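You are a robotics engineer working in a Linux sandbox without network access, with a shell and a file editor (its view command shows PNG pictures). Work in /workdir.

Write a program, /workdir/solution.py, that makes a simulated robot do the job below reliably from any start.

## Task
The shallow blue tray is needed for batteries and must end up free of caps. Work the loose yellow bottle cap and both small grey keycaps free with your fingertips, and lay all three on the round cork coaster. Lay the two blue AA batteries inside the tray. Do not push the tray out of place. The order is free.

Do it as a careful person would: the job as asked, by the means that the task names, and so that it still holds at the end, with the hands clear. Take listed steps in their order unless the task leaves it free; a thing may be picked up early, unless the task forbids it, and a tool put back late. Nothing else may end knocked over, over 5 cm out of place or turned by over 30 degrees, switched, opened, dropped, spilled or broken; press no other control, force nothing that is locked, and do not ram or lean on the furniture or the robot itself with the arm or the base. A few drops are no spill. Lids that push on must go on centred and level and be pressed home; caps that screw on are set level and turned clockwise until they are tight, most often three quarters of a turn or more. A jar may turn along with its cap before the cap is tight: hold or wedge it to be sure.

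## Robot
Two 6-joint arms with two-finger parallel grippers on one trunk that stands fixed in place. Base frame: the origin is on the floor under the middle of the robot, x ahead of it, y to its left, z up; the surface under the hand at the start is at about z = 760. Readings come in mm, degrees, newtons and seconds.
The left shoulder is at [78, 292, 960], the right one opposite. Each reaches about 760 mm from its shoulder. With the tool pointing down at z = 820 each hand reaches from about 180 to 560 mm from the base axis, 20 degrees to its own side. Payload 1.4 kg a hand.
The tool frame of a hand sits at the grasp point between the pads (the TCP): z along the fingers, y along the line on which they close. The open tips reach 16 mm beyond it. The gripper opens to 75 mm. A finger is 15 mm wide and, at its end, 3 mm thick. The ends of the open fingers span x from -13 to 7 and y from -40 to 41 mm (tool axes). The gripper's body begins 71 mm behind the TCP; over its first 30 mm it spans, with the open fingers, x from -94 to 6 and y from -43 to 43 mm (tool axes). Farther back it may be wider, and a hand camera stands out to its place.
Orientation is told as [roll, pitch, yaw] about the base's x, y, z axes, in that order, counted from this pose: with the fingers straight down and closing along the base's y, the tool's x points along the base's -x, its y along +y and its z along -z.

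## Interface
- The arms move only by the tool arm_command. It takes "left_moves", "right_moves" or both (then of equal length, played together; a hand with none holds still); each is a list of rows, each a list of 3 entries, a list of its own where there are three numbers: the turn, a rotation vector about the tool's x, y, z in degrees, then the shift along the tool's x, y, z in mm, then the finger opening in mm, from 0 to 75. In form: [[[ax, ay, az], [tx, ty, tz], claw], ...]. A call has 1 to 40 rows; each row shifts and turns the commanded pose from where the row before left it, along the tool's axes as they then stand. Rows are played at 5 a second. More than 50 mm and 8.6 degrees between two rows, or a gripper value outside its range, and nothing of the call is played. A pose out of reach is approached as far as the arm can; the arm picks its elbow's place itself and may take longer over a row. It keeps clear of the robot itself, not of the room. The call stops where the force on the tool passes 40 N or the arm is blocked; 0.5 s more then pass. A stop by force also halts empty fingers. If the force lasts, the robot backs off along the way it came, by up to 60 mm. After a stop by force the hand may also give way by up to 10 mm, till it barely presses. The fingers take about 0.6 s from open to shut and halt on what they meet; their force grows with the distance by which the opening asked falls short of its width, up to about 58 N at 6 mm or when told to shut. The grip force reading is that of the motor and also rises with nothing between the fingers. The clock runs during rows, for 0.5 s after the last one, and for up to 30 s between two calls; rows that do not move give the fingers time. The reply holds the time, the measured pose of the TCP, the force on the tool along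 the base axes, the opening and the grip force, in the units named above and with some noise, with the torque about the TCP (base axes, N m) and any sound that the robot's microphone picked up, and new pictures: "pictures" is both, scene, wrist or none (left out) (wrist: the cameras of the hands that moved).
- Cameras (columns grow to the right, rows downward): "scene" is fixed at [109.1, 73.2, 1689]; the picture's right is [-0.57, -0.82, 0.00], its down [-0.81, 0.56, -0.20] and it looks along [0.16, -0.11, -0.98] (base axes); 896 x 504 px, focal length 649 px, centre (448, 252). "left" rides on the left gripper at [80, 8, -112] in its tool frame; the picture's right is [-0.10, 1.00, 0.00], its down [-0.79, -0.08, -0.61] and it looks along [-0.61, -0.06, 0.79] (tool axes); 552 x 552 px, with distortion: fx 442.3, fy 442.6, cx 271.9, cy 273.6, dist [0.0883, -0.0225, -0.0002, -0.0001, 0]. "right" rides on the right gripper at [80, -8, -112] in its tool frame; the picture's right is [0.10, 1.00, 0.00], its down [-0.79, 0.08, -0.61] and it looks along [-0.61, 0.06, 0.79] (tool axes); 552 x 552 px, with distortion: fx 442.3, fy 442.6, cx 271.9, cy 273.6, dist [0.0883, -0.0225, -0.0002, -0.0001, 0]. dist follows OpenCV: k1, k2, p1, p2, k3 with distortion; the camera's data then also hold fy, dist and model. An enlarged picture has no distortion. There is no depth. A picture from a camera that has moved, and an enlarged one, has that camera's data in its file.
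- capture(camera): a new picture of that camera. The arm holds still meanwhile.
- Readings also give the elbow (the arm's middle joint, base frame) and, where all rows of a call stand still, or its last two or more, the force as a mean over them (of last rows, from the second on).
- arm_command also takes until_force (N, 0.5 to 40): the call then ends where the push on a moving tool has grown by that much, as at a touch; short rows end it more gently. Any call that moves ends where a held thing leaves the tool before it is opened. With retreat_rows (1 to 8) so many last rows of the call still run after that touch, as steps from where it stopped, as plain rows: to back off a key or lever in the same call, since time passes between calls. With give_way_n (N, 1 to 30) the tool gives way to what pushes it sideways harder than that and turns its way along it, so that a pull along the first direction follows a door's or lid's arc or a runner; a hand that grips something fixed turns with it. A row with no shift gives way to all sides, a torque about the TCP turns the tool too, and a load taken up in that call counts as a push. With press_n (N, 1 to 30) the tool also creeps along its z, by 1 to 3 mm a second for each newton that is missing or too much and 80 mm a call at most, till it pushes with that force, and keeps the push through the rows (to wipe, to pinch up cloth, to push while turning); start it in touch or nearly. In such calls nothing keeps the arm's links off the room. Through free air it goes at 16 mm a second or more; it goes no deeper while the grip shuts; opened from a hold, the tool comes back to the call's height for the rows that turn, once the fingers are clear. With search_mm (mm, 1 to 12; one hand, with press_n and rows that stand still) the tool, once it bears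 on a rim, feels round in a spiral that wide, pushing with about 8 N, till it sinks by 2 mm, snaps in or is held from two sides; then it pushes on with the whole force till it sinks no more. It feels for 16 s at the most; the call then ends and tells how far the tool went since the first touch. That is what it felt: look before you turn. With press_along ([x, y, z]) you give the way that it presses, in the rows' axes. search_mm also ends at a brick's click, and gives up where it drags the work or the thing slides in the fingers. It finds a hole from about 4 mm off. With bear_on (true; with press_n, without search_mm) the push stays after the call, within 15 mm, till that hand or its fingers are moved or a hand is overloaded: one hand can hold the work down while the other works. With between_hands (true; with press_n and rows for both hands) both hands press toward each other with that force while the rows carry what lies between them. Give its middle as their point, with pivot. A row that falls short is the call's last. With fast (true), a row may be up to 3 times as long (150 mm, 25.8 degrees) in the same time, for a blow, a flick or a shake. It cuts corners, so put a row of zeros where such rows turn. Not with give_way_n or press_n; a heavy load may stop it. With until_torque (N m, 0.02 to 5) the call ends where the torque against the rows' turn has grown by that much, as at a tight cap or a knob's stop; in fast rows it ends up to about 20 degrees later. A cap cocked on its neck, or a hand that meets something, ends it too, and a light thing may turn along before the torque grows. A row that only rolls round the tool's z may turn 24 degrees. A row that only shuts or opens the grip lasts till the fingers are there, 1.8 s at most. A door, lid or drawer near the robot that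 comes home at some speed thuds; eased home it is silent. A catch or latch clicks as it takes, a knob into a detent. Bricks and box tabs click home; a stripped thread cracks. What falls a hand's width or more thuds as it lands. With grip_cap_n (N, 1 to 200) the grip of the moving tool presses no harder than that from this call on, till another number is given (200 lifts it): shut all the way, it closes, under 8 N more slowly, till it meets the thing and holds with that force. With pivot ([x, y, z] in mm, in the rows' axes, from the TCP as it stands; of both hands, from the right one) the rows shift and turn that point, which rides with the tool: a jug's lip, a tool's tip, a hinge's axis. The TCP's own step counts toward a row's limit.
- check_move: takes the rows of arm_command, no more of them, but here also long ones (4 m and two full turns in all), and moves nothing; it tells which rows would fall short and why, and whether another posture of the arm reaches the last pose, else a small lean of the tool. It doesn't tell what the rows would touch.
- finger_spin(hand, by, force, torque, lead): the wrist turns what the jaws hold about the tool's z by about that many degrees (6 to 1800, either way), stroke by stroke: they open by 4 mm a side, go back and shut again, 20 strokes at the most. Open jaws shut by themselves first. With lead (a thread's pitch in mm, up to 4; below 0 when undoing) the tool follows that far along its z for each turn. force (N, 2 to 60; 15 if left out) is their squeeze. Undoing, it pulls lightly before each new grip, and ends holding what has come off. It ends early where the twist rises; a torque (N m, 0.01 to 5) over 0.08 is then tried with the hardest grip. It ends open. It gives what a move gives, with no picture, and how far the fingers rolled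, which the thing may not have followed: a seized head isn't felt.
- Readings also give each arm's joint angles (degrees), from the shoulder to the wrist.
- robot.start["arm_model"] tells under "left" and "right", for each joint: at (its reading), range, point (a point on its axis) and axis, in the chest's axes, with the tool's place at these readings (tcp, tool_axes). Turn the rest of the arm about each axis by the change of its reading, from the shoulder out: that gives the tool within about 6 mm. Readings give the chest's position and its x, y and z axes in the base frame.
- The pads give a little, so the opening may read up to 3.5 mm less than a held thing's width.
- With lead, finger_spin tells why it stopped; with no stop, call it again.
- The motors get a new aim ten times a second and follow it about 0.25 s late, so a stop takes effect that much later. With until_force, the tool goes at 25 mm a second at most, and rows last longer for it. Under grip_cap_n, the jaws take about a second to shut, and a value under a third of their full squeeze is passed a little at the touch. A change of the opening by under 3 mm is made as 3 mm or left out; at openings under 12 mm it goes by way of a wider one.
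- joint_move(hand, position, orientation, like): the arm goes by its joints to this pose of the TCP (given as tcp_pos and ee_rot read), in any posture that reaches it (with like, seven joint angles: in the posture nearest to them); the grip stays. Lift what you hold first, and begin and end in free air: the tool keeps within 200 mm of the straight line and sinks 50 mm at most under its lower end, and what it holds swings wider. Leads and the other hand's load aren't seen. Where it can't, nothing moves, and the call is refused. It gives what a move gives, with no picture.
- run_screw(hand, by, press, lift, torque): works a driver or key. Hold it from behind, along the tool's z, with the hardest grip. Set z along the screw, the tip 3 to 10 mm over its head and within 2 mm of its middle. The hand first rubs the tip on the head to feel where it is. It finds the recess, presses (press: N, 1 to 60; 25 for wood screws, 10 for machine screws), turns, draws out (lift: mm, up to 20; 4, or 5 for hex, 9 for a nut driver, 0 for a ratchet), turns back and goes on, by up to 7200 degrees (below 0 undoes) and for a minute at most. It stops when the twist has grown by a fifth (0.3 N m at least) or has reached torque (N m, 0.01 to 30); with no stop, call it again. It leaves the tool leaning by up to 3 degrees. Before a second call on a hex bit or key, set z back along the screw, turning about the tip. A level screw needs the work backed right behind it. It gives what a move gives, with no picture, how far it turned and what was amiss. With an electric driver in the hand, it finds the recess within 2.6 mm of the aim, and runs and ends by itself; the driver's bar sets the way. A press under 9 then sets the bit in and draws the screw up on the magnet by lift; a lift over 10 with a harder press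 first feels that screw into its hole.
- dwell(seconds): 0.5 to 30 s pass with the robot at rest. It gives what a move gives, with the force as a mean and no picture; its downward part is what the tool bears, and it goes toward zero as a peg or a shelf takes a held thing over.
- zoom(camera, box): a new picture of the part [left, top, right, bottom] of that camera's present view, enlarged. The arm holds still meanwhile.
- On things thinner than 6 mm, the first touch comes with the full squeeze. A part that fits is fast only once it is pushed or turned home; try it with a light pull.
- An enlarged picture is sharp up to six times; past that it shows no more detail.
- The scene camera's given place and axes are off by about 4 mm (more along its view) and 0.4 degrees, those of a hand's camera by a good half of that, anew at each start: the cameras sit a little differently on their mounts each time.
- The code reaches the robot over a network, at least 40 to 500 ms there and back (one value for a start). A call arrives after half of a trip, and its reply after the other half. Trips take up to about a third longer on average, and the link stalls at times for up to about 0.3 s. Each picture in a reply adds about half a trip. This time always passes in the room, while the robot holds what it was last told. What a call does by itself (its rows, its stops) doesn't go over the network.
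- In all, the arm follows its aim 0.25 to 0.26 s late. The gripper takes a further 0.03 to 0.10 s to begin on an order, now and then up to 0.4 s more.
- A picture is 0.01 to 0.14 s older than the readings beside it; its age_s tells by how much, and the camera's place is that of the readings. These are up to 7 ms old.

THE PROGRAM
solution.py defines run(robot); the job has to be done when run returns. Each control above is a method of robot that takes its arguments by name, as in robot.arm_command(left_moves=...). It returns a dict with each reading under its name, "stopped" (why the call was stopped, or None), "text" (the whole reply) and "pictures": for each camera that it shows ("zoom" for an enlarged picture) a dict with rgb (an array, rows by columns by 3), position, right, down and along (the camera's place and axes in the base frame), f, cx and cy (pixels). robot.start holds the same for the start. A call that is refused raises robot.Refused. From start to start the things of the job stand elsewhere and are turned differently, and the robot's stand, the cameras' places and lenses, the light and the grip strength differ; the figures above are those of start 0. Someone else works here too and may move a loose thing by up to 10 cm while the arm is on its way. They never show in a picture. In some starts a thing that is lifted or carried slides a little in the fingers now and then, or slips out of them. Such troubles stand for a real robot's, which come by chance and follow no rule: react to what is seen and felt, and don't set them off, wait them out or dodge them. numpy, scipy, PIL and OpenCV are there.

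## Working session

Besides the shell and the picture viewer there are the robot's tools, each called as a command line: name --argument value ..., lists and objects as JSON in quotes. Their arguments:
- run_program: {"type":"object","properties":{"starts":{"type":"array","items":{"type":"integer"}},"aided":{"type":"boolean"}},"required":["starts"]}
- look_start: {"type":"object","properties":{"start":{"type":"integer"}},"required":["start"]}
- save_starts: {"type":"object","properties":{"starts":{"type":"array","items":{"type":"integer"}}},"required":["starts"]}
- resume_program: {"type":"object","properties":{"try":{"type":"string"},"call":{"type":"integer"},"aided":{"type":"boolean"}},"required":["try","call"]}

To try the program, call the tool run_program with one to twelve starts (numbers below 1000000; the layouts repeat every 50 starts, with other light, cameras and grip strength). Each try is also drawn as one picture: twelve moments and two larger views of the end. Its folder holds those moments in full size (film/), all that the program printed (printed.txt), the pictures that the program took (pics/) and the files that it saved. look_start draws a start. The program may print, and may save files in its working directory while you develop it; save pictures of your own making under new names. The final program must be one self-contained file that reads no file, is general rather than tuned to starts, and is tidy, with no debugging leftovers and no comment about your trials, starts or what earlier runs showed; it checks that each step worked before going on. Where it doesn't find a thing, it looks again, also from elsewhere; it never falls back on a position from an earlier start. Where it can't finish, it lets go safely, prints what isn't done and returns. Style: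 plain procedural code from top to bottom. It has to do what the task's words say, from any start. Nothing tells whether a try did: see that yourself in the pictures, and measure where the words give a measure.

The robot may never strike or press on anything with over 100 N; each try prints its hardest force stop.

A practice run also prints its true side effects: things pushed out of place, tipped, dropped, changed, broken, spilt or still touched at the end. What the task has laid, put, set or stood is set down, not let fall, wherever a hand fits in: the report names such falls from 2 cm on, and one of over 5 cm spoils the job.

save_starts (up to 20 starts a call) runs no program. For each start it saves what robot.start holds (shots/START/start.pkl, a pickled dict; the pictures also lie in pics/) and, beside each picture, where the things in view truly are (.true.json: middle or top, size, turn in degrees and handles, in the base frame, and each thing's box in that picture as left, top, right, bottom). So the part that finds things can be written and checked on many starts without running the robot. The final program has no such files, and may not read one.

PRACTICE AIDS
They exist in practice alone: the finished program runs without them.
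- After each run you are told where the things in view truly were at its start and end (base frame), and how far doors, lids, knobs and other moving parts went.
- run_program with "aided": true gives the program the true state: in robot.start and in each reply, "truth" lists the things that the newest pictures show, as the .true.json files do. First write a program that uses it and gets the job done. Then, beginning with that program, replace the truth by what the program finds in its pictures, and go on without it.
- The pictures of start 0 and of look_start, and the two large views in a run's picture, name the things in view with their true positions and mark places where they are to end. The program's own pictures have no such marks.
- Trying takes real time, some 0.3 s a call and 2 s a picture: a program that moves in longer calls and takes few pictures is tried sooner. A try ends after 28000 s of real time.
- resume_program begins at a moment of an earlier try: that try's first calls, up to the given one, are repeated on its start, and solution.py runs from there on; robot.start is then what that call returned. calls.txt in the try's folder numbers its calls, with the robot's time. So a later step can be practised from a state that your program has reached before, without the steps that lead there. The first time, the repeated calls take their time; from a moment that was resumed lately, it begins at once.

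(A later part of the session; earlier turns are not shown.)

run_program --starts '[40,41,42,43,44,45,46,47,48,49]' --aided false

```text
start 40: the program ran to its end; ended at 288 s after 165 calls; force stops 0; side effects: none; picture: runs/037_start40/film.png
truly, at the start (base frame, mm): lid middle [400.0, -25.0, 770.0], turned 180.0 degrees; coaster middle [364.0, 204.0, 763.0], turned 79.0 degrees; spare w keycap middle [415.0, 28.0, 768.0], turned 180.0 degrees; spare a keycap middle [385.0, 28.0, 768.0], turned 180.0 degrees; alkaline battery middle [370.0, -194.0, 767.0], turned 178.0 degrees; battery tray top [400.0, 0.0, 763.0], turned 180.0 degrees; alkaline battery middle [242.0, -217.0, 767.0], turned 80.0 degrees; battery tray middle [400.0, 0.0, 767.0], turned 180.0 degrees; mobile phone middle [565.0, 37.0, 764.0], turned -156.0 degrees; teal memory stick middle [514.0, -110.0, 764.0], turned -108.0 degrees; orange memory stick middle [522.0, -73.0, 764.0], turned -76.0 degrees; remote dim key middle [532.0, -238.0, 771.0], slid to -0.0 (shut 0.0, open 2.0); light strip remote middle [540.0, -205.0, 765.0], turned 180.0 degrees; remote colour key middle [545.0, -207.0, 771.0], slid to -0.0 (shut 0.0, open 2.0); remote power key middle [557.0, -176.0, 771.0], slid to -0.0 (shut 0.0, open 2.0); microfibre cloth middle [643.0, 345.0, 763.0], its own corners [[749.0, 480.0, 763.0], [511.0, 451.0, 763.0], [536.0, 210.0, 764.0], [779.0, 238.0, 764.0]], 100% lying open
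truly, at the end (base frame, mm): lid middle [355.0, 222.0, 772.0], turned -107.0 degrees; coaster middle [364.0, 204.0, 763.0], turned 79.0 degrees; spare w keycap middle [352.0, 186.0, 770.0], turned 119.0 degrees; spare a keycap middle [385.0, 205.0, 770.0], turned 165.0 degrees; alkaline battery middle [398.0, -22.0, 771.0], turned -179.0 degrees; battery tray top [400.0, 0.0, 763.0], turned 180.0 degrees; alkaline battery middle [400.0, 14.0, 771.0], turned 0.0 degrees; remote dim key middle [532.0, -238.0, 771.0], slid to -0.0 (shut 0.0, open 2.0); light strip remote middle [540.0, -205.0, 765.0], turned 180.0 degrees; remote colour key middle [545.0, -207.0, 771.0], slid to -0.0 (shut 0.0, open 2.0); teal memory stick middle [514.0, -110.0, 764.0], turned -108.0 degrees; remote power key middle [557.0, -176.0, 771.0], slid to -0.0 (shut 0.0, open 2.0); battery tray middle [400.0, 0.0, 767.0], turned 180.0 degrees; orange memory stick middle [522.0, -73.0, 764.0], turned -76.0 degrees; spare drive middle [559.0, -493.0, 763.0], turned 22.0 degrees
truly, parts that move: remote dim key slides from 0 (shut) to 2 (open) mm: -0 at the start, -0 to -0 on the way, -0 at the end; remote colour key slides from 0 (shut) to 2 (open) mm: -0 at the start, -0 to -0 on the way, -0 at the end; remote power key slides from 0 (shut) to 2 (open) mm: -0 at the start, -0 to -0 on the way, -0 at the end
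Done.

start 41: the program ran to its end; ended at 272 s after 168 calls; force stops 0; side effects: none; picture: runs/037_start41/film.png
truly, at the start (base frame, mm): lid middle [450.0, -25.0, 770.0], turned 180.0 degrees; coaster middle [391.0, 157.0, 763.0], turned -87.0 degrees; spare w keycap middle [465.0, 28.0, 768.0], turned 180.0 degrees; spare a keycap middle [435.0, 28.0, 768.0], turned 180.0 degrees; alkaline battery middle [359.0, -54.0, 767.0], turned 83.0 degrees; battery tray top [450.0, 0.0, 763.0], turned 180.0 degrees; alkaline battery middle [312.0, -122.0, 767.0], turned -34.0 degrees; battery tray middle [450.0, 0.0, 767.0], turned 180.0 degrees; teal memory stick middle [564.0, -110.0, 764.0], turned -108.0 degrees; orange memory stick middle [572.0, -73.0, 764.0], turned -76.0 degrees; remote dim key middle [582.0, -238.0, 771.0], slid to -0.0 (shut 0.0, open 2.0); light strip remote middle [590.0, -205.0, 765.0], turned 180.0 degrees; remote colour key middle [595.0, -207.0, 771.0], slid to -0.0 (shut 0.0, open 2.0); remote power key middle [607.0, -177.0, 771.0], slid to -0.0 (shut 0.0, open 2.0); mobile phone middle [615.0, 37.0, 764.0], turned -156.0 degrees
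truly, at the end (base frame, mm): lid middle [380.0, 177.0, 772.0], turned -113.0 degrees; coaster middle [391.0, 157.0, 763.0], turned -87.0 degrees; spare w keycap middle [383.0, 137.0, 770.0], turned 143.0 degrees; spare a keycap middle [413.0, 157.0, 770.0], turned 157.0 degrees; alkaline battery middle [452.0, 25.0, 771.0], turned 0.0 degrees; battery tray top [450.0, 0.0, 763.0], turned -180.0 degrees; alkaline battery middle [450.0, -22.0, 771.0], turned 0.0 degrees; remote dim key middle [582.0, -238.0, 771.0], slid to -0.0 (shut 0.0, open 2.0); light strip remote middle [590.0, -205.0, 765.0], turned 180.0 degrees; remote colour key middle [595.0, -207.0, 771.0], slid to -0.0 (shut 0.0, open 2.0); battery tray middle [450.0, 0.0, 767.0], turned -180.0 degrees
truly, parts that move: remote dim key slides from 0 (shut) to 2 (open) mm: -0 at the start, -0 to -0 on the way, -0 at the end; remote colour key slides from 0 (shut) to 2 (open) mm: -0 at the start, -0 to -0 on the way, -0 at the end; remote power key slides from 0 (shut) to 2 (open) mm: -0 at the start, -0 to -0 on the way, -0 at the end
Done.

start 42: the program ran to its end; ended at 259 s after 158 calls; force stops 0; side effects: none; picture: runs/037_start42/film.png
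truly, at the start (base frame, mm): lid middle [450.0, -75.0, 770.0], turned 180.0 degrees; coaster middle [452.0, 176.0, 763.0], turned 144.0 degrees; spare w keycap middle [465.0, -22.0, 768.0], turned 180.0 degrees; spare a keycap middle [435.0, -22.0, 768.0], turned 180.0 degrees; alkaline battery middle [493.0, -275.0, 767.0], turned 25.0 degrees; battery tray top [450.0, -50.0, 763.0], turned 180.0 degrees; alkaline battery middle [447.0, -200.0, 767.0], turned 174.0 degrees; battery tray middle [450.0, -50.0, 767.0], turned 180.0 degrees; teal memory stick middle [564.0, -160.0, 764.0], turned -108.0 degrees; remote dim key middle [582.0, -288.0, 771.0], slid to -0.0 (shut 0.0, open 2.0); orange memory stick middle [572.0, -123.0, 764.0], turned -76.0 degrees; light strip remote middle [590.0, -255.0, 765.0], turned 180.0 degrees; remote colour key middle [595.0, -257.0, 771.0], slid to -0.0 (shut 0.0, open 2.0); remote power key middle [607.0, -227.0, 771.0], slid to -0.0 (shut 0.0, open 2.0); mobile phone middle [615.0, -13.0, 764.0], turned -156.0 degrees; wireless charging pad middle [722.0, -200.0, 764.0], turned 180.0 degrees
truly, at the end (base frame, mm): lid middle [442.0, 195.0, 772.0], turned -109.0 degrees; coaster middle [452.0, 176.0, 763.0], turned 144.0 degrees; spare w keycap middle [442.0, 158.0, 770.0], turned 128.0 degrees; spare a keycap middle [474.0, 178.0, 770.0], turned 161.0 degrees; alkaline battery middle [451.0, -74.0, 771.0], turned 0.0 degrees; battery tray top [450.0, -50.0, 763.0], turned 180.0 degrees; alkaline battery middle [450.0, -27.0, 771.0], turned 179.0 degrees; battery tray middle [450.0, -50.0, 767.0], turned 180.0 degrees; remote dim key middle [582.0, -288.0, 771.0], slid to -0.0 (shut 0.0, open 2.0); light strip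 remote middle [590.0, -255.0, 765.0], turned 180.0 degrees; remote colour key middle [595.0, -257.0, 771.0], slid to -0.0 (shut 0.0, open 2.0); teal memory stick middle [564.0, -160.0, 764.0], turned -108.0 degrees; remote power key middle [607.0, -227.0, 771.0], slid to -0.0 (shut 0.0, open 2.0)
truly, parts that move: remote dim key slides from 0 (shut) to 2 (open) mm: -0 at the start, -0 to -0 on the way, -0 at the end; remote colour key slides from 0 (shut) to 2 (open) mm: -0 at the start, -0 to -0 on the way, -0 at the end; remote power key slides from 0 (shut) to 2 (open) mm: -0 at the start, -0 to -0 on the way, -0 at the end
Done.

start 43: the program ran to its end; ended at 275 s after 179 calls; force stops 0; side effects: none; picture: runs/037_start43/film.png
truly, at the start (base frame, mm): lid middle [400.0, -75.0, 770.0], turned 180.0 degrees; coaster middle [423.0, 146.0, 763.0], turned -159.0 degrees; spare w keycap middle [415.0, -22.0, 768.0], turned 180.0 degrees; spare a keycap middle [385.0, -22.0, 768.0], turned 180.0 degrees; alkaline battery middle [308.0, -214.0, 767.0], turned 80.0 degrees; battery tray top [400.0, -50.0, 763.0], turned 180.0 degrees; alkaline battery middle [252.0, -167.0, 767.0], turned -22.0 degrees; battery tray middle [400.0, -50.0, 767.0], turned 180.0 degrees; remote dim key middle [532.0, -288.0, 771.0], slid to -0.0 (shut 0.0, open 2.0); teal memory stick middle [514.0, -160.0, 764.0], turned -108.0 degrees; remote colour key middle [545.0, -257.0, 771.0], slid to -0.0 (shut 0.0, open 2.0); light strip remote middle [540.0, -255.0, 765.0], turned 180.0 degrees; remote power key middle [557.0, -226.0, 771.0], slid to -0.0 (shut 0.0, open 2.0); mobile phone middle [565.0, -13.0, 764.0], turned -156.0 degrees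; orange memory stick middle [522.0, -123.0, 764.0], turned -76.0 degrees; wireless charging pad middle [672.0, -200.0, 764.0], turned 180.0 degrees
truly, at the end (base frame, mm): lid middle [435.0, 165.0, 772.0], turned -126.0 degrees; coaster middle [423.0, 146.0, 763.0], turned -159.0 degrees; spare w keycap middle [411.0, 127.0, 770.0], turned 156.0 degrees; spare a keycap middle [432.0, 128.0, 770.0], turned 173.0 degrees; alkaline battery middle [401.0, -76.0, 771.0], turned 0.0 degrees; battery tray top [400.0, -50.0, 763.0], turned 180.0 degrees; alkaline battery middle [403.0, -29.0, 771.0], turned 0.0 degrees; remote dim key middle [532.0, -288.0, 771.0], slid to -0.0 (shut 0.0, open 2.0); battery tray middle [400.0, -50.0, 767.0], turned 180.0 degrees; light strip remote middle [540.0, -255.0, 765.0], turned 180.0 degrees; remote colour key middle [545.0, -257.0, 771.0], slid to -0.0 (shut 0.0, open 2.0); teal memory stick middle [514.0, -160.0, 764.0], turned -108.0 degrees; remote power key middle [557.0, -226.0, 771.0], slid to -0.0 (shut 0.0, open 2.0); orange memory stick middle [522.0, -123.0, 764.0], turned -76.0 degrees
truly, parts that move: remote dim key slides from 0 (shut) to 2 (open) mm: -0 at the start, -0 to -0 on the way, -0 at the end; remote colour key slides from 0 (shut) to 2 (open) mm: -0 at the start, -0 to -0 on the way, -0 at the end; remote power key slides from 0 (shut) to 2 (open) mm: -0 at the start, -0 to -0 on the way, -0 at the end
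Done.

start 44: the program ran to its end; ended at 282 s after 171 calls; force stops 0; side effects: none; picture: runs/037_start44/film.png
truly, at the start (base frame, mm): lid middle [400.0, 25.0, 770.0], turned 180.0 degrees; coaster middle [424.0, 317.0, 763.0], turned -52.0 degrees; spare w keycap middle [415.0, 78.0, 768.0], turned 180.0 degrees; spare a keycap middle [385.0, 78.0, 768.0], turned 180.0 degrees; alkaline battery middle [377.0, -180.0, 767.0], turned 65.0 degrees; battery tray top [400.0, 50.0, 763.0], turned 180.0 degrees; alkaline battery middle [232.0, -74.0, 767.0], turned -125.0 degrees; battery tray middle [400.0, 50.0, 767.0], turned 180.0 degrees; mobile phone middle [565.0, 87.0, 764.0], turned -156.0 degrees; teal memory stick middle [514.0, -60.0, 764.0], turned -108.0 degrees; remote dim key middle [532.0, -188.0, 771.0], slid to -0.0 (shut 0.0, open 2.0); remote colour key middle [545.0, -157.0, 771.0], slid to -0.0 (shut 0.0, open 2.0); light strip remote middle [540.0, -155.0, 765.0], turned 180.0 degrees; orange memory stick middle [522.0, -23.0, 764.0], turned -76.0 degrees; remote power key middle [557.0, -126.0, 771.0], slid to -0.0 (shut 0.0, open 2.0); microfibre cloth middle [643.0, 395.0, 763.0], its own corners [[749.0, 530.0, 763.0], [511.0, 501.0, 763.0], [536.0, 260.0, 764.0], [779.0, 288.0, 764.0]], 100% lying open
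truly, at the end (base frame, mm): lid middle [435.0, 338.0, 772.0], turned -87.0 degrees; coaster middle [424.0, 317.0, 763.0], turned -52.0 degrees; spare w keycap middle [435.0, 299.0, 770.0], turned -179.0 degrees; spare a keycap middle [400.0, 318.0, 770.0], turned -161.0 degrees; alkaline battery middle [401.0, 74.0, 771.0], turned 1.0 degrees; battery tray top [400.0, 50.0, 763.0], turned 180.0 degrees; alkaline battery middle [398.0, 27.0, 771.0], turned 180.0 degrees; remote dim key middle [532.0, -188.0, 771.0], slid to -0.0 (shut 0.0, open 2.0); battery tray middle [400.0, 50.0, 767.0], turned 180.0 degrees; remote colour key middle [545.0, -157.0, 771.0], slid to -0.0 (shut 0.0, open 2.0); light strip remote middle [540.0, -155.0, 765.0], turned 180.0 degrees; remote power key middle [557.0, -126.0, 771.0], slid to -0.0 (shut 0.0, open 2.0); spare drive middle [559.0, -443.0, 763.0], turned 22.0 degrees; teal memory stick middle [514.0, -60.0, 764.0], turned -108.0 degrees; orange memory stick middle [522.0, -23.0, 764.0], turned -76.0 degrees; mobile phone middle [565.0, 87.0, 764.0], turned -156.0 degrees
truly, parts that move: remote dim key slides from 0 (shut) to 2 (open) mm: -0 at the start, -0 to -0 on the way, -0 at the end; remote colour key slides from 0 (shut) to 2 (open) mm: -0 at the start, -0 to -0 on the way, -0 at the end; remote power key slides from 0 (shut) to 2 (open) mm: -0 at the start, -0 to -0 on the way, -0 at the end
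Done.

start 45: the program ran to its end; ended at 277 s after 166 calls; force stops 0; side effects: none; picture: runs/037_start45/film.png
truly, at the start (base frame, mm): lid middle [500.0, -75.0, 770.0], turned 180.0 degrees; coaster middle [369.0, 134.0, 763.0], turned 173.0 degrees; spare w keycap middle [515.0, -22.0, 768.0], turned 180.0 degrees; spare a keycap middle [485.0, -22.0, 768.0], turned 180.0 degrees; alkaline battery middle [421.0, -98.0, 767.0], turned 139.0 degrees; battery tray top [500.0, -50.0, 763.0], turned 180.0 degrees; alkaline battery middle [398.0, -272.0, 767.0], turned -49.0 degrees; battery tray middle [500.0, -50.0, 767.0], turned 180.0 degrees; teal memory stick middle [614.0, -160.0, 764.0], turned -108.0 degrees; orange memory stick middle [622.0, -123.0, 764.0], turned -76.0 degrees; remote dim key middle [632.0, -288.0, 771.0], slid to -0.0 (shut 0.0, open 2.0); light strip remote middle [640.0, -255.0, 765.0], turned 180.0 degrees; remote colour key middle [645.0, -257.0, 771.0], slid to -0.0 (shut 0.0, open 2.0); remote power key middle [657.0, -227.0, 771.0], slid to -0.0 (shut 0.0, open 2.0)
truly, at the end (base frame, mm): lid middle [358.0, 156.0, 772.0], turned -118.0 degrees; coaster middle [369.0, 134.0, 763.0], turned 173.0 degrees; spare w keycap middle [358.0, 115.0, 770.0], turned 165.0 degrees; spare a keycap middle [390.0, 136.0, 770.0], turned 150.0 degrees; alkaline battery middle [499.0, -29.0, 771.0], turned -180.0 degrees; battery tray top [500.0, -50.0, 763.0], turned 180.0 degrees; alkaline battery middle [500.0, -77.0, 771.0], turned -1.0 degrees; battery tray middle [500.0, -50.0, 767.0], turned 180.0 degrees
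truly, parts that move: remote dim key slides from 0 (shut) to 2 (open) mm: -0 at the start, -0 to -0 on the way, -0 at the end; remote colour key slides from 0 (shut) to 2 (open) mm: -0 at the start, -0 to -0 on the way, -0 at the end; remote power key slides from 0 (shut) to 2 (open) mm: -0 at the start, -0 to -0 on the way, -0 at the end
Done.

start 46: the program ran to its end; ended at 271 s after 162 calls; force stops 0; side effects: none; picture: runs/037_start46/film.png
truly, at the start (base frame, mm): lid middle [500.0, -25.0, 770.0], turned 180.0 degrees; coaster middle [377.0, 52.0, 763.0], turned -86.0 degrees; spare w keycap middle [515.0, 28.0, 768.0], turned 180.0 degrees; spare a keycap middle [485.0, 28.0, 768.0], turned 180.0 degrees; alkaline battery middle [545.0, -244.0, 767.0], turned -2.0 degrees; battery tray top [500.0, 0.0, 763.0], turned 180.0 degrees; alkaline battery middle [339.0, -118.0, 767.0], turned 17.0 degrees; battery tray middle [500.0, 0.0, 767.0], turned 180.0 degrees; teal memory stick middle [614.0, -110.0, 764.0], turned -108.0 degrees; mobile phone middle [665.0, 37.0, 764.0], turned -156.0 degrees; remote dim key middle [632.0, -238.0, 771.0], slid to -0.0 (shut 0.0, open 2.0); orange memory stick middle [622.0, -73.0, 764.0], turned -76.0 degrees; light strip remote middle [640.0, -205.0, 765.0], turned 180.0 degrees; remote colour key middle [645.0, -207.0, 771.0], slid to -0.0 (shut 0.0, open 2.0); remote power key middle [657.0, -177.0, 771.0], slid to -0.0 (shut 0.0, open 2.0)
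truly, at the end (base frame, mm): lid middle [364.0, 72.0, 772.0], turned -139.0 degrees; coaster middle [377.0, 52.0, 763.0], turned -86.0 degrees; spare w keycap middle [398.0, 54.0, 770.0], turned 141.0 degrees; spare a keycap middle [363.0, 32.0, 770.0], turned 140.0 degrees; alkaline battery middle [501.0, -24.0, 771.0], turned -1.0 degrees; battery tray top [500.0, 0.0, 763.0], turned 180.0 degrees; alkaline battery middle [499.0, 20.0, 771.0], turned 0.0 degrees; remote dim key middle [632.0, -238.0, 771.0], slid to -0.0 (shut 0.0, open 2.0)
truly, parts that move: remote dim key slides from 0 (shut) to 2 (open) mm: -0 at the start, -0 to -0 on the way, -0 at the end; remote colour key slides from 0 (shut) to 2 (open) mm: -0 at the start, -0 to -0 on the way, -0 at the end; remote power key slides from 0 (shut) to 2 (open) mm: -0 at the start, -0 to -0 on the way, -0 at the end
Done.

start 47: the program ran to its end; ended at 264 s after 178 calls; force stops 0; side effects: none; picture: runs/037_start47/film.png
truly, at the start (base frame, mm): lid middle [450.0, -75.0, 770.0], turned 180.0 degrees; coaster middle [328.0, 70.0, 763.0], turned 171.0 degrees; spare w keycap middle [465.0, -22.0, 768.0], turned 180.0 degrees; spare a keycap middle [435.0, -22.0, 768.0], turned 180.0 degrees; alkaline battery middle [513.0, -266.0, 767.0], turned -45.0 degrees; battery tray top [450.0, -50.0, 763.0], turned 180.0 degrees; alkaline battery middle [280.0, -126.0, 767.0], turned 169.0 degrees; battery tray middle [450.0, -50.0, 767.0], turned 180.0 degrees; teal memory stick middle [564.0, -160.0, 764.0], turned -108.0 degrees; orange memory stick middle [572.0, -123.0, 764.0], turned -76.0 degrees; remote dim key middle [582.0, -288.0, 771.0], slid to -0.0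 (shut 0.0, open 2.0); light strip remote middle [590.0, -255.0, 765.0], turned 180.0 degrees; remote colour key middle [595.0, -257.0, 771.0], slid to -0.0 (shut 0.0, open 2.0); remote power key middle [607.0, -227.0, 771.0], slid to -0.0 (shut 0.0, open 2.0); mobile phone middle [615.0, -13.0, 764.0], turned -156.0 degrees; wireless charging pad middle [722.0, -200.0, 764.0], turned 180.0 degrees
truly, at the end (base frame, mm): lid middle [318.0, 88.0, 772.0], turned -130.0 degrees; coaster middle [328.0, 70.0, 763.0], turned 171.0 degrees; spare w keycap middle [350.0, 74.0, 770.0], turned 137.0 degrees; spare a keycap middle [316.0, 50.0, 770.0], turned 138.0 degrees; alkaline battery middle [448.0, -73.0, 771.0], turned 0.0 degrees; battery tray top [450.0, -50.0, 763.0], turned 180.0 degrees; alkaline battery middle [450.0, -33.0, 771.0], turned 180.0 degrees; battery tray middle [450.0, -50.0, 767.0], turned 180.0 degrees; remote dim key middle [582.0, -288.0, 771.0], slid to -0.0 (shut 0.0, open 2.0); light strip remote middle [590.0, -255.0, 765.0], turned 180.0 degrees; remote colour key middle [595.0, -257.0, 771.0], slid to -0.0 (shut 0.0, open 2.0); teal memory stick middle [564.0, -160.0, 764.0], turned -108.0 degrees; remote power key middle [607.0, -227.0, 771.0], slid to -0.0 (shut 0.0, open 2.0); orange memory stick middle [572.0, -123.0, 764.0], turned -76.0 degrees
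truly, parts that move: remote dim key slides from 0 (shut) to 2 (open) mm: -0 at the start, -0 to -0 on the way, -0 at the end; remote colour key slides from 0 (shut) to 2 (open) mm: -0 at the start, -0 to -0 on the way, -0 at the end; remote power key slides from 0 (shut) to 2 (open) mm: -0 at the start, -0 to -0 on the way, -0 at the end
Done.

start 48: the program ran to its end; ended at 317 s after 155 calls; force stops 0; side effects: none; picture: runs/037_start48/film.png
truly, at the start (base frame, mm): lid middle [450.0, -25.0, 770.0], turned 180.0 degrees; coaster middle [455.0, 147.0, 763.0], turned -106.0 degrees; spare w keycap middle [465.0, 28.0, 768.0], turned 180.0 degrees; spare a keycap middle [435.0, 28.0, 768.0], turned 180.0 degrees; alkaline battery middle [488.0, -173.0, 767.0], turned 106.0 degrees; battery tray top [450.0, 0.0, 763.0], turned 180.0 degrees; alkaline battery middle [417.0, -251.0, 767.0], turned -162.0 degrees; battery tray middle [450.0, 0.0, 767.0], turned 180.0 degrees; teal memory stick middle [564.0, -110.0, 764.0], turned -108.0 degrees; remote dim key middle [582.0, -238.0, 771.0], slid to -0.0 (shut 0.0, open 2.0); orange memory stick middle [572.0, -73.0, 764.0], turned -76.0 degrees; light strip remote middle [590.0, -205.0, 765.0], turned 180.0 degrees; remote colour key middle [595.0, -207.0, 771.0], slid to -0.0 (shut 0.0, open 2.0); remote power key middle [607.0, -177.0, 771.0], slid to -0.0 (shut 0.0, open 2.0); mobile phone middle [615.0, 37.0, 764.0], turned -156.0 degrees; wireless charging pad middle [722.0, -150.0, 764.0], turned 180.0 degrees
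truly, at the end (base frame, mm): lid middle [467.0, 166.0, 772.0], turned -110.0 degrees; coaster middle [455.0, 147.0, 763.0], turned -106.0 degrees; spare w keycap middle [467.0, 129.0, 770.0], turned 176.0 degrees; spare a keycap middle [442.0, 129.0, 770.0], turned 159.0 degrees; alkaline battery middle [447.0, -27.0, 771.0], turned 180.0 degrees; battery tray top [450.0, 0.0, 763.0], turned 180.0 degrees; alkaline battery middle [450.0, 18.0, 771.0], turned 180.0 degrees; remote dim key middle [582.0, -238.0, 771.0], slid to -0.0 (shut 0.0, open 2.0); light strip remote middle [590.0, -205.0, 765.0], turned 180.0 degrees; remote colour key middle [595.0, -207.0, 771.0], slid to -0.0 (shut 0.0, open 2.0); battery tray middle [450.0, 0.0, 767.0], turned 180.0 degrees
truly, parts that move: remote dim key slides from 0 (shut) to 2 (open) mm: -0 at the start, -0 to -0 on the way, -0 at the end; remote colour key slides from 0 (shut) to 2 (open) mm: -0 at the start, -0 to -0 on the way, -0 at the end; remote power key slides from 0 (shut) to 2 (open) mm: -0 at the start, -0 to -0 on the way, -0 at the end
Done.

start 49: the program ran to its end; ended at 316 s after 181 calls; force stops 0; side effects: none; picture: runs/037_start49/film.png
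truly, at the start (base frame, mm): lid middle [450.0, 25.0, 770.0], turned 180.0 degrees; coaster middle [300.0, 131.0, 763.0], turned 115.0 degrees; spare w keycap middle [465.0, 78.0, 768.0], turned 180.0 degrees; spare a keycap middle [435.0, 78.0, 768.0], turned 180.0 degrees; alkaline battery middle [463.0, -48.0, 767.0], turned 167.0 degrees; battery tray top [450.0, 50.0, 763.0], turned 180.0 degrees; alkaline battery middle [298.0, -3.0, 767.0], turned 42.0 degrees; battery tray middle [450.0, 50.0, 767.0], turned 180.0 degrees; teal memory stick middle [564.0, -60.0, 764.0], turned -108.0 degrees; orange memory stick middle [572.0, -23.0, 764.0], turned -76.0 degrees; mobile phone middle [615.0, 87.0, 764.0], turned -156.0 degrees; remote dim key middle [582.0, -188.0, 771.0], slid to -0.0 (shut 0.0, open 2.0); light strip remote middle [590.0, -155.0, 765.0], turned 180.0 degrees; remote colour key middle [595.0, -157.0, 771.0], slid to -0.0 (shut 0.0, open 2.0); remote power key middle [607.0, -127.0, 771.0], slid to -0.0 (shut 0.0, open 2.0); microfibre cloth middle [693.0, 395.0, 763.0], its own corners [[799.0, 530.0, 763.0], [561.0, 501.0, 763.0], [586.0, 260.0, 764.0], [829.0, 288.0, 764.0]], 100% lying open
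truly, at the end (base frame, mm): lid middle [290.0, 150.0, 772.0], turned -126.0 degrees; coaster middle [300.0, 131.0, 763.0], turned 115.0 degrees; spare w keycap middle [322.0, 130.0, 770.0], turned 143.0 degrees; spare a keycap middle [287.0, 111.0, 770.0], turned 143.0 degrees; alkaline battery middle [450.0, 72.0, 771.0], turned 179.0 degrees; battery tray top [450.0, 50.0, 763.0], turned 180.0 degrees; alkaline battery middle [451.0, 23.0, 771.0], turned -1.0 degrees; battery tray middle [450.0, 50.0, 767.0], turned 180.0 degrees; remote dim key middle [582.0, -188.0, 771.0], slid to -0.0 (shut 0.0, open 2.0); light strip remote middle [590.0, -155.0, 765.0], turned 180.0 degrees; remote colour key middle [595.0, -157.0, 771.0], slid to -0.0 (shut 0.0, open 2.0); spare drive middle [609.0, -443.0, 763.0], turned 22.0 degrees; remote power key middle [607.0, -127.0, 771.0], slid to -0.0 (shut 0.0, open 2.0); teal memory stick middle [564.0, -60.0, 764.0], turned -108.0 degrees
truly, parts that move: remote dim key slides from 0 (shut) to 2 (open) mm: -0 at the start, -0 to -0 on the way, -0 at the end; remote colour key slides from 0 (shut) to 2 (open) mm: -0 at the start, -0 to -0 on the way, -0 at the end; remote power key slides from 0 (shut) to 2 (open) mm: -0 at the start, -0 to -0 on the way, -0 at the end
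Done.
```

```bash
cd /workdir && python - <<'P'
import numpy as np,glob,cv2
D={40:((364,204),(355,222),(352,186),(385,205),(400,0),(398,-22),(400,14)),
41:((391,157),(380,177),(383,137),(413,157),(450,0),(452,25),(450,-22)),
42:((452,176),(442,195),(442,158),(474,178),(450,-50),(451,-74),(450,-27)),
43:((423,146),(435,165),(411,127),(432,128),(400,-50),(401,-76),(403,-29)),
44:((424,317),(435,338),(435,299),(400,318),(400,50),(401,74),(398,27)),
45:((369,134),(358,156),(358,115),(390,136),(500,-50),(499,-29),(500,-77)),
46:((377,52),(364,72),(398,54),(363,32),(500,0),(501,-24),(499,20)),
47:((328,70),(318,88),(350,74),(316,50),(450,-50),(448,-73),(450,-33)),
48:((455,147),(467,166),(467,129),(442,129),(450,0),(447,-27),(450,18)),
49:((300,131),(290,150),(322,130),(287,111),(450,50),(450,72),(451,23))}
for s,v in D.items():
    c,cap,k1,k2,t,b1,b2=map(np.array,v)
    print(s,'margin to coaster rim',[round(50-np.linalg.norm(p-c)-r,1) for p,r in((cap,15.8),(k1,12.7),(k2,12.7))],'battery margin to wall',[round(min(33-abs(b-t)[0]-25.3,50.5-abs(b-t)[1]-7.2),1) for b in(b1,b2)])
print(sorted(glob.glob('runs/037_start40/film/*')))
print(cv2.imread('runs/037_start40/film.png').shape)
P
```

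```text
40 margin to coaster rim [np.float64(14.1), np.float64(15.7), np.float64(16.3)] battery margin to wall [np.float64(5.7), np.float64(7.7)]
41 margin to coaster rim [np.float64(11.4), np.float64(15.8), np.float64(15.3)] battery margin to wall [np.float64(5.7), np.float64(7.7)]
42 margin to coaster rim [np.float64(12.7), np.float64(16.7), np.float64(15.2)] battery margin to wall [np.float64(6.7), np.float64(7.7)]
43 margin to coaster rim [np.float64(11.7), np.float64(14.8), np.float64(17.2)] battery margin to wall [np.float64(6.7), np.float64(4.7)]
44 margin to coaster rim [np.float64(10.5), np.float64(16.2), np.float64(13.3)] battery margin to wall [np.float64(6.7), np.float64(5.7)]
45 margin to coaster rim [np.float64(9.6), np.float64(15.3), np.float64(16.2)] battery margin to wall [np.float64(6.7), np.float64(7.7)]
46 margin to coaster rim [np.float64(10.3), np.float64(16.2), np.float64(12.9)] battery margin to wall [np.float64(6.7), np.float64(6.7)]
47 margin to coaster rim [np.float64(13.6), np.float64(14.9), np.float64(14.0)] battery margin to wall [np.float64(5.7), np.float64(7.7)]
48 margin to coaster rim [np.float64(11.7), np.float64(15.7), np.float64(15.1)] battery margin to wall [np.float64(4.7), np.float64(7.7)]
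49 margin to coaster rim [np.float64(12.7), np.float64(15.3), np.float64(13.4)] battery margin to wall [np.float64(7.7), np.float64(6.7)]
['runs/037_start40/film/00_0s.png', 'runs/037_start40/film/01_18s.png', 'runs/037_start40/film/02_43s.png', 'runs/037_start40/film/03_49s.png', 'runs/037_start40/film/04_68s.png', 'runs/037_start40/film/05_92s.png', 'runs/037_start40/film/06_112s.png', 'runs/037_start40/film/07_142s.png', 'runs/037_start40/film/08_171s.png', 'runs/037_start40/film/09_205s.png', 'runs/037_start40/film/10_257s.png', 'runs/037_start40/film/11_288s.png']
(1000, 1280, 3)
```

View /workdir/runs/037_start43/film.png

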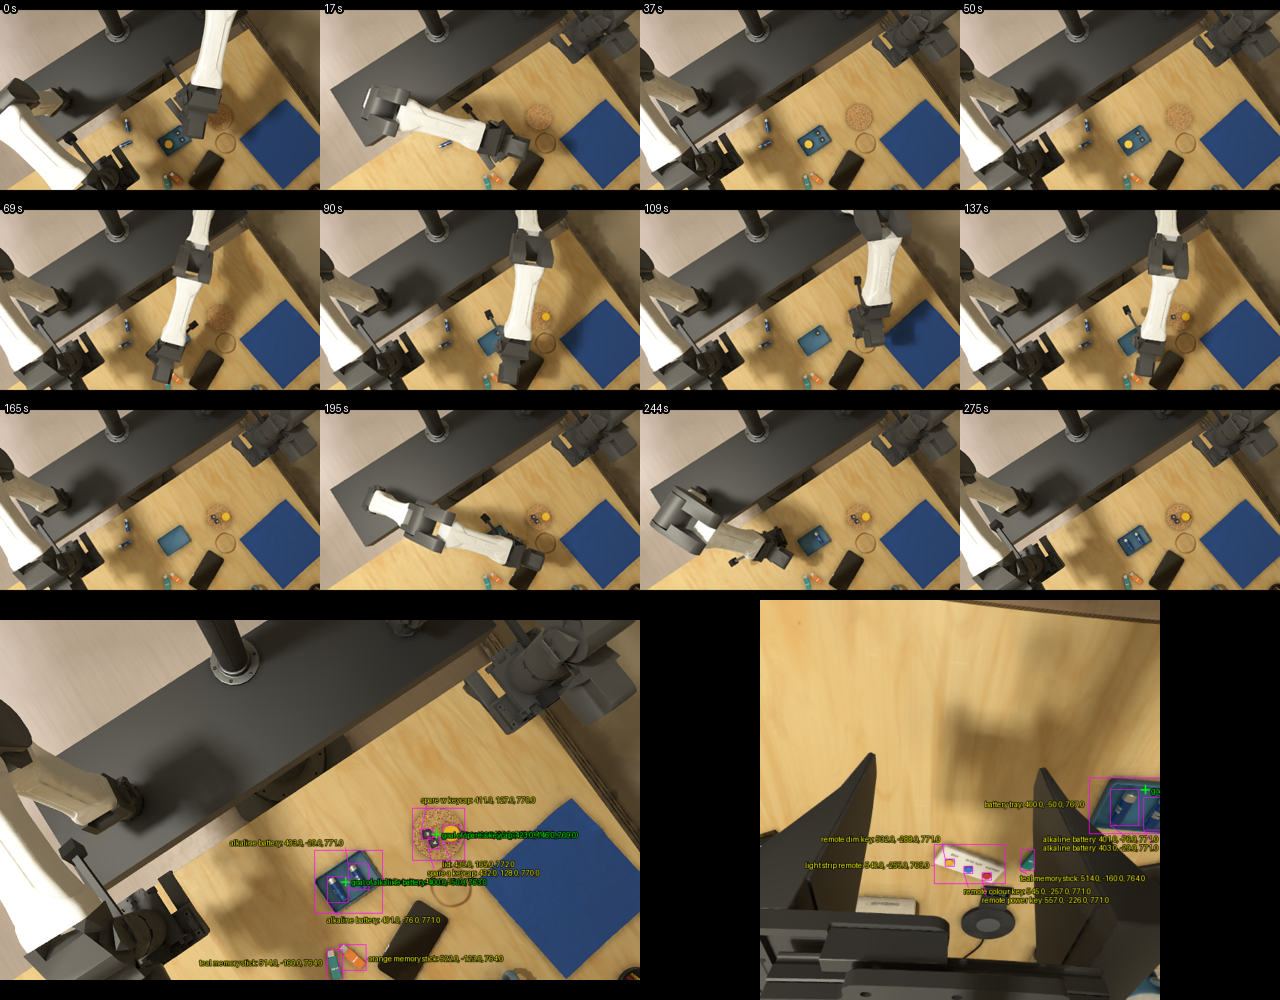

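```bash
cd /workdir && ls runs/037_start43 && head -c 1500 runs/037_start43/calls.txt && python - <<'P'
import numpy as np,glob,cv2
o=[]
for s in range(40,50):
    f=sorted(glob.glob(f'runs/037_start{s}/film/*'))[-1];im=cv2.imread(f);h,w=im.shape[:2]
    c=im[int(.38*h):int(.98*h),int(.36*w):int(.86*w)];c=cv2.resize(c,(440,int(440*c.shape[0]/c.shape[1])),interpolation=cv2.INTER_CUBIC);cv2.putText(c,str(s),(5,22),0,.8,(255,255,255),2);o.append(c)
o+=[o[0]*0]*2
cv2.imwrite('dev/ends.png',np.vstack([np.hstack(o[k:k+4]) for k in(0,4,8)]))
P
```

```text
calls.txt
film
film.png
pics
printed.txt
solution.py
1 2.2 s arm_command
2 3.6 s arm_command
3 3.8 s capture
4 6.9 s arm_command
5 7.7 s arm_command
6 9.3 s arm_command
7 10.1 s arm_command
8 12.9 s arm_command
9 13.7 s arm_command
10 17.4 s arm_command
11 18.2 s arm_command
12 21.2 s arm_command
13 23.9 s arm_command
14 24.7 s arm_command
15 27.3 s arm_command
16 28.1 s arm_command
17 31.9 s arm_command
18 32.7 s arm_command
19 37.1 s arm_command
20 37.2 s capture
21 39.5 s arm_command
22 40.3 s arm_command
23 42.8 s arm_command
24 42.9 s capture
25 43.5 s check_move
26 45.3 s arm_command
27 46.1 s arm_command
28 49.6 s arm_command
29 52.8 s arm_command
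30 53.6 s arm_command
31 55.9 s arm_command
32 57.3 s arm_command
33 58.1 s arm_command
34 60.4 s arm_command
35 61.4 s arm_command
36 62.9 s arm_command
37 64.0 s arm_command
38 65.1 s arm_command
39 68.5 s arm_command
40 70.1 s arm_command
41 73.3 s arm_command
42 74.1 s arm_command
43 75.9 s arm_command
44 76.9 s arm_command
45 78.1 s arm_command
46 79.2 s arm_command
47 80.2 s arm_command
48 82.8 s arm_command
49 84.6 s arm_command
50 85.8 s arm_command
51 86.7 s arm_command
52 89.3 s arm_command
53 90.1 s arm_command
54 91.8 s arm_command
55 93.5 s arm_command
56 94.3 s arm_command
57 95.7 s arm_command
58 96.9 s arm_command
59 97.9 s arm_command
60 99.0 s arm_command
61 100.0 s arm_command
62 101.2 s arm_command
63 104.4 s arm_command
64 106.2 s arm_command
65 108.6 s arm_command
66 109.4 s arm_command
67 110.8 s arm_command
68 111.6 s arm_command
69 113.2 s arm_command
7
```

View /workdir/dev/ends.png

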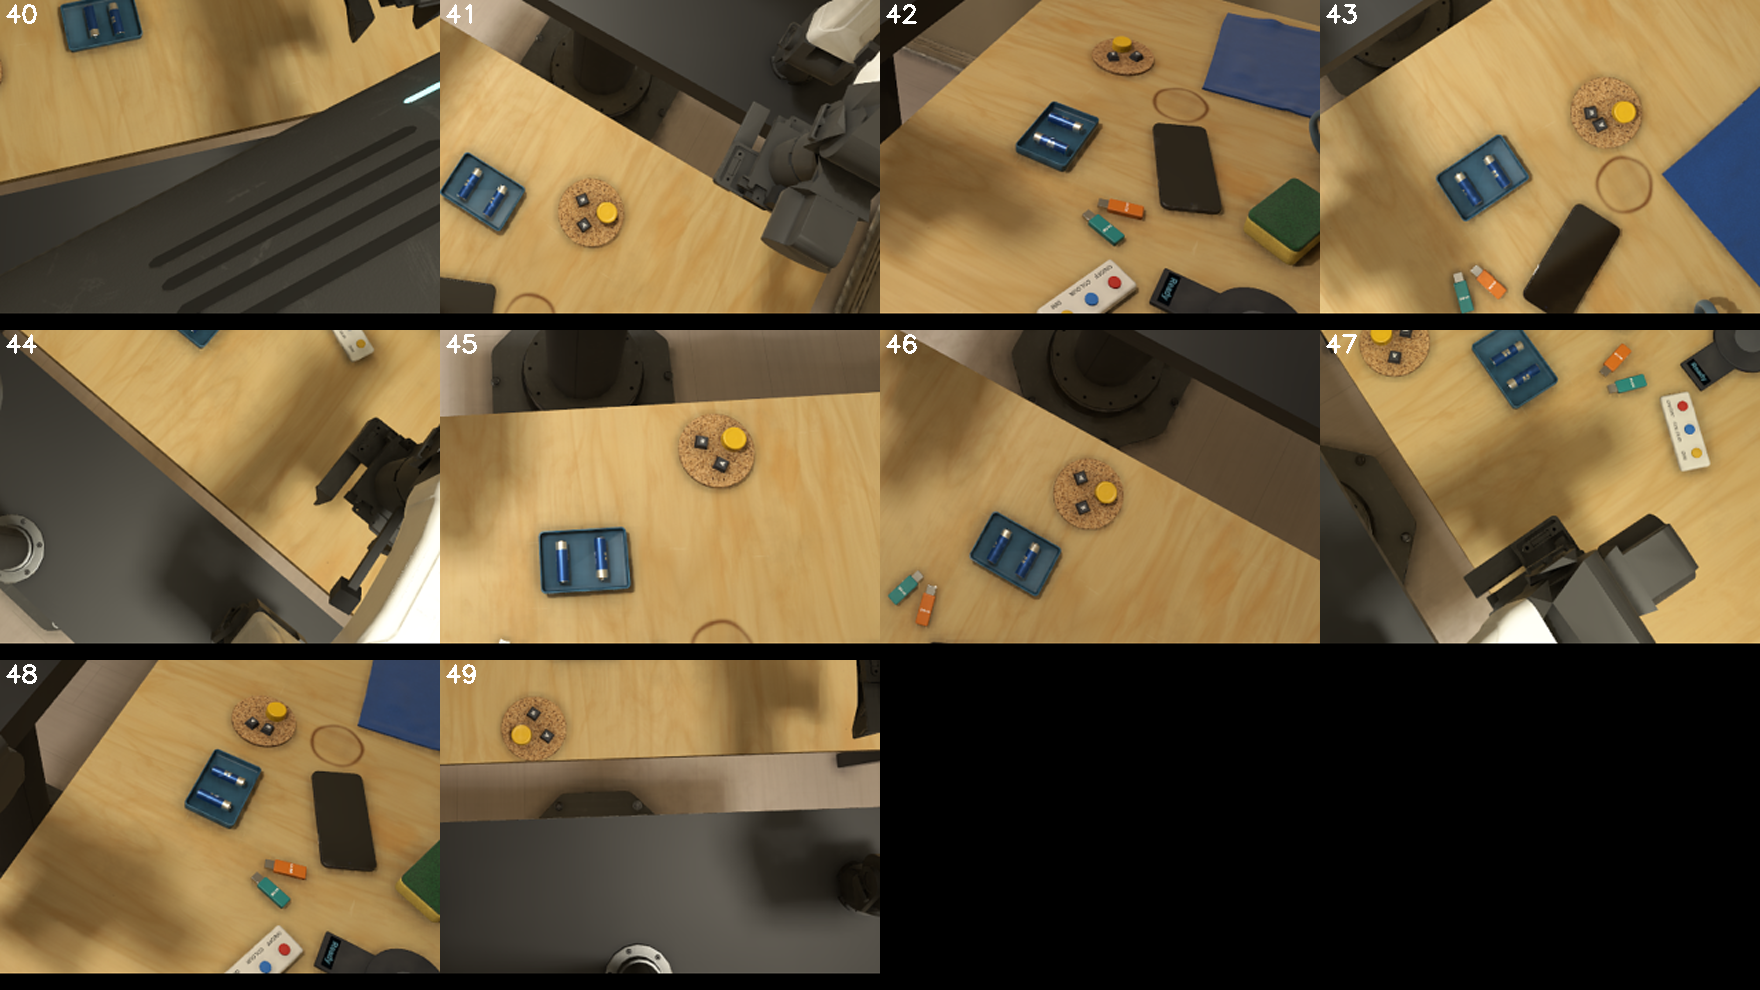

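```bash
cd /workdir && python - <<'P'
import numpy as np,glob,cv2,os
o=[]
for s in (40,44,47,49):
    f=sorted(glob.glob(f'runs/037_start{s}/film/*'))[-1];im=cv2.resize(cv2.imread(f),(896,504),interpolation=cv2.INTER_CUBIC);cv2.putText(im,str(s),(5,22),0,.8,(255,255,255),2);o.append(im)
cv2.imwrite('dev/ends.png',np.vstack([np.hstack(o[k:k+2]) for k in(0,2)]))
for s in range(40,50):
    p=sorted(x for x in os.listdir(f'runs/037_start{s}/pics') if not x.endswith('json'))
    print(s,len(p),''.join(x.split('_')[1][0] for x in p))
P
cmp solution.py runs/037_start49/solution.py && echo same
```

```text
40 38 lrsslrrrlllslsrlllllllllllllrrrrrrrrrl
41 38 lrssrrrrlllslsrrlllllllllllllrrrrrrrrl
42 37 lrssrrrrlllslsrlllllllllllllrrrrrrrrl
43 39 lrssrrrrlllslsrlllllllllllllrrrrrrrrrrl
44 38 lrsslrrrlllslsrrlllllllllllllrrrrrrrrl
45 39 lrssrrrrlllslslrllllllllllllllrrrrrrrrl
46 35 lrsslrrrlllsrrllllllllllllrrrrrrrrr
47 37 lrssrrrrlllslsrrllllllllllllrrrrrrrrr
48 36 lrssrrrrlllslsrllllllllllllrrrrrrrrl
49 35 lrsslrrrlllslllllllllllllrrrrrrrrrl
same
```

View /workdir/dev/ends.png

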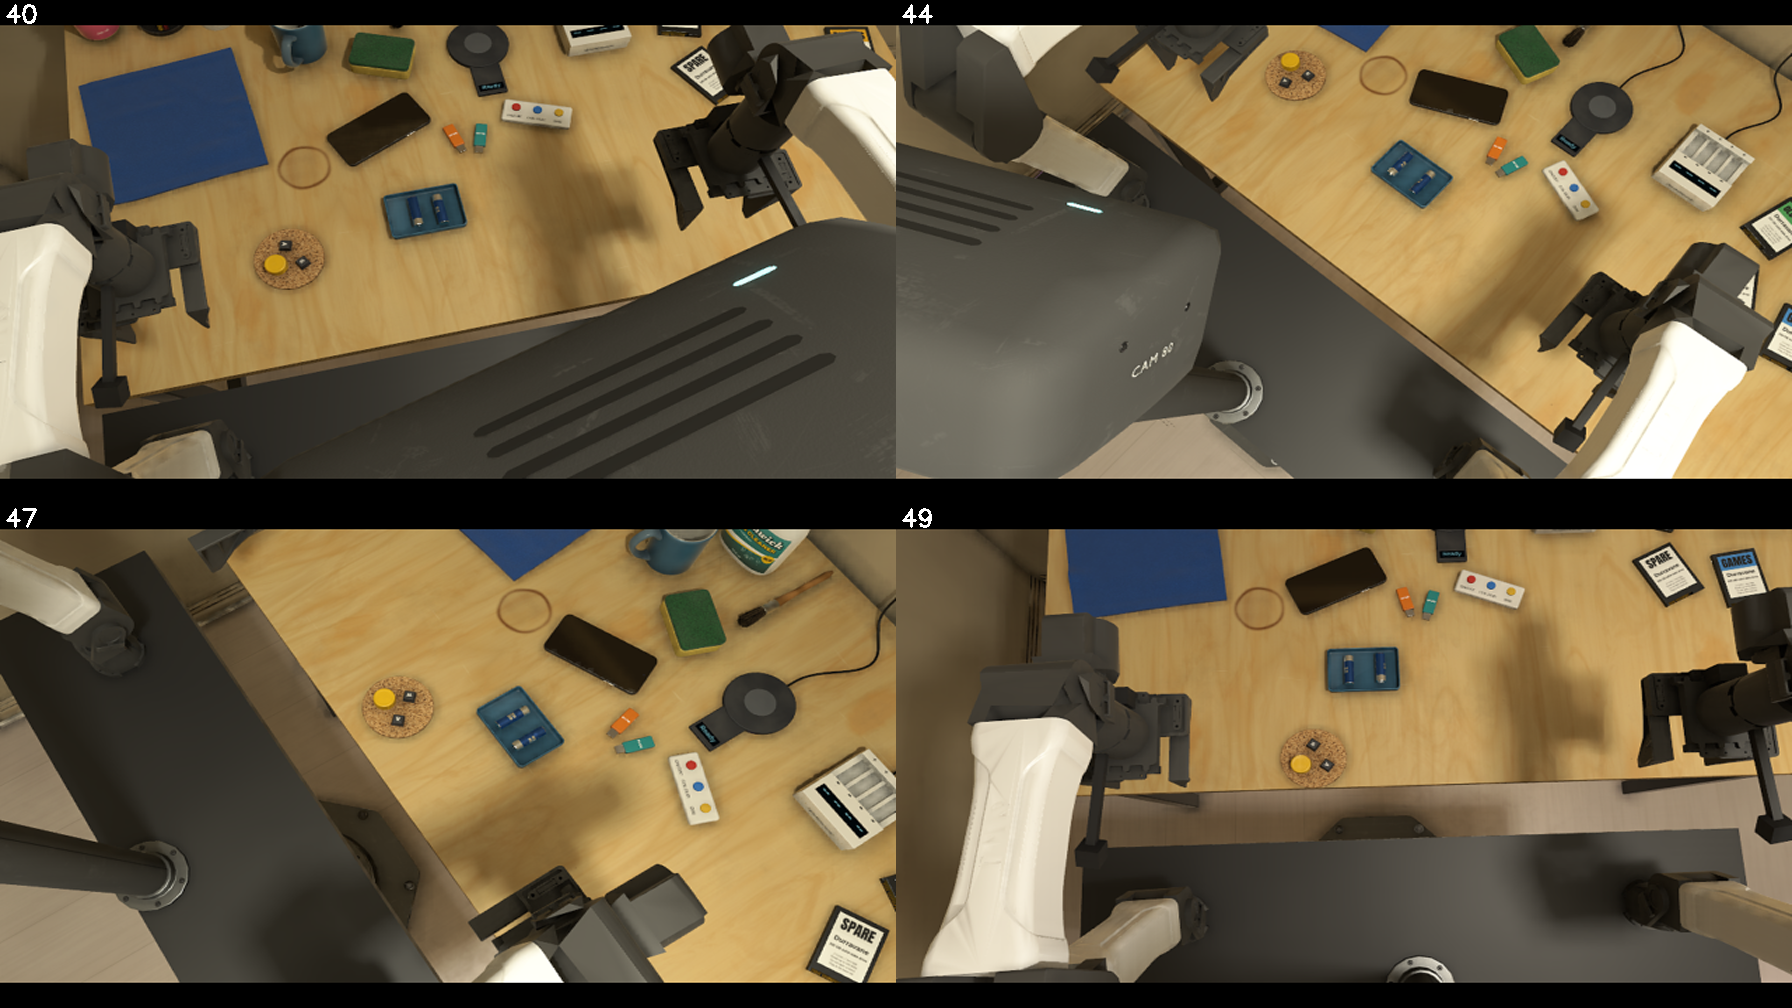

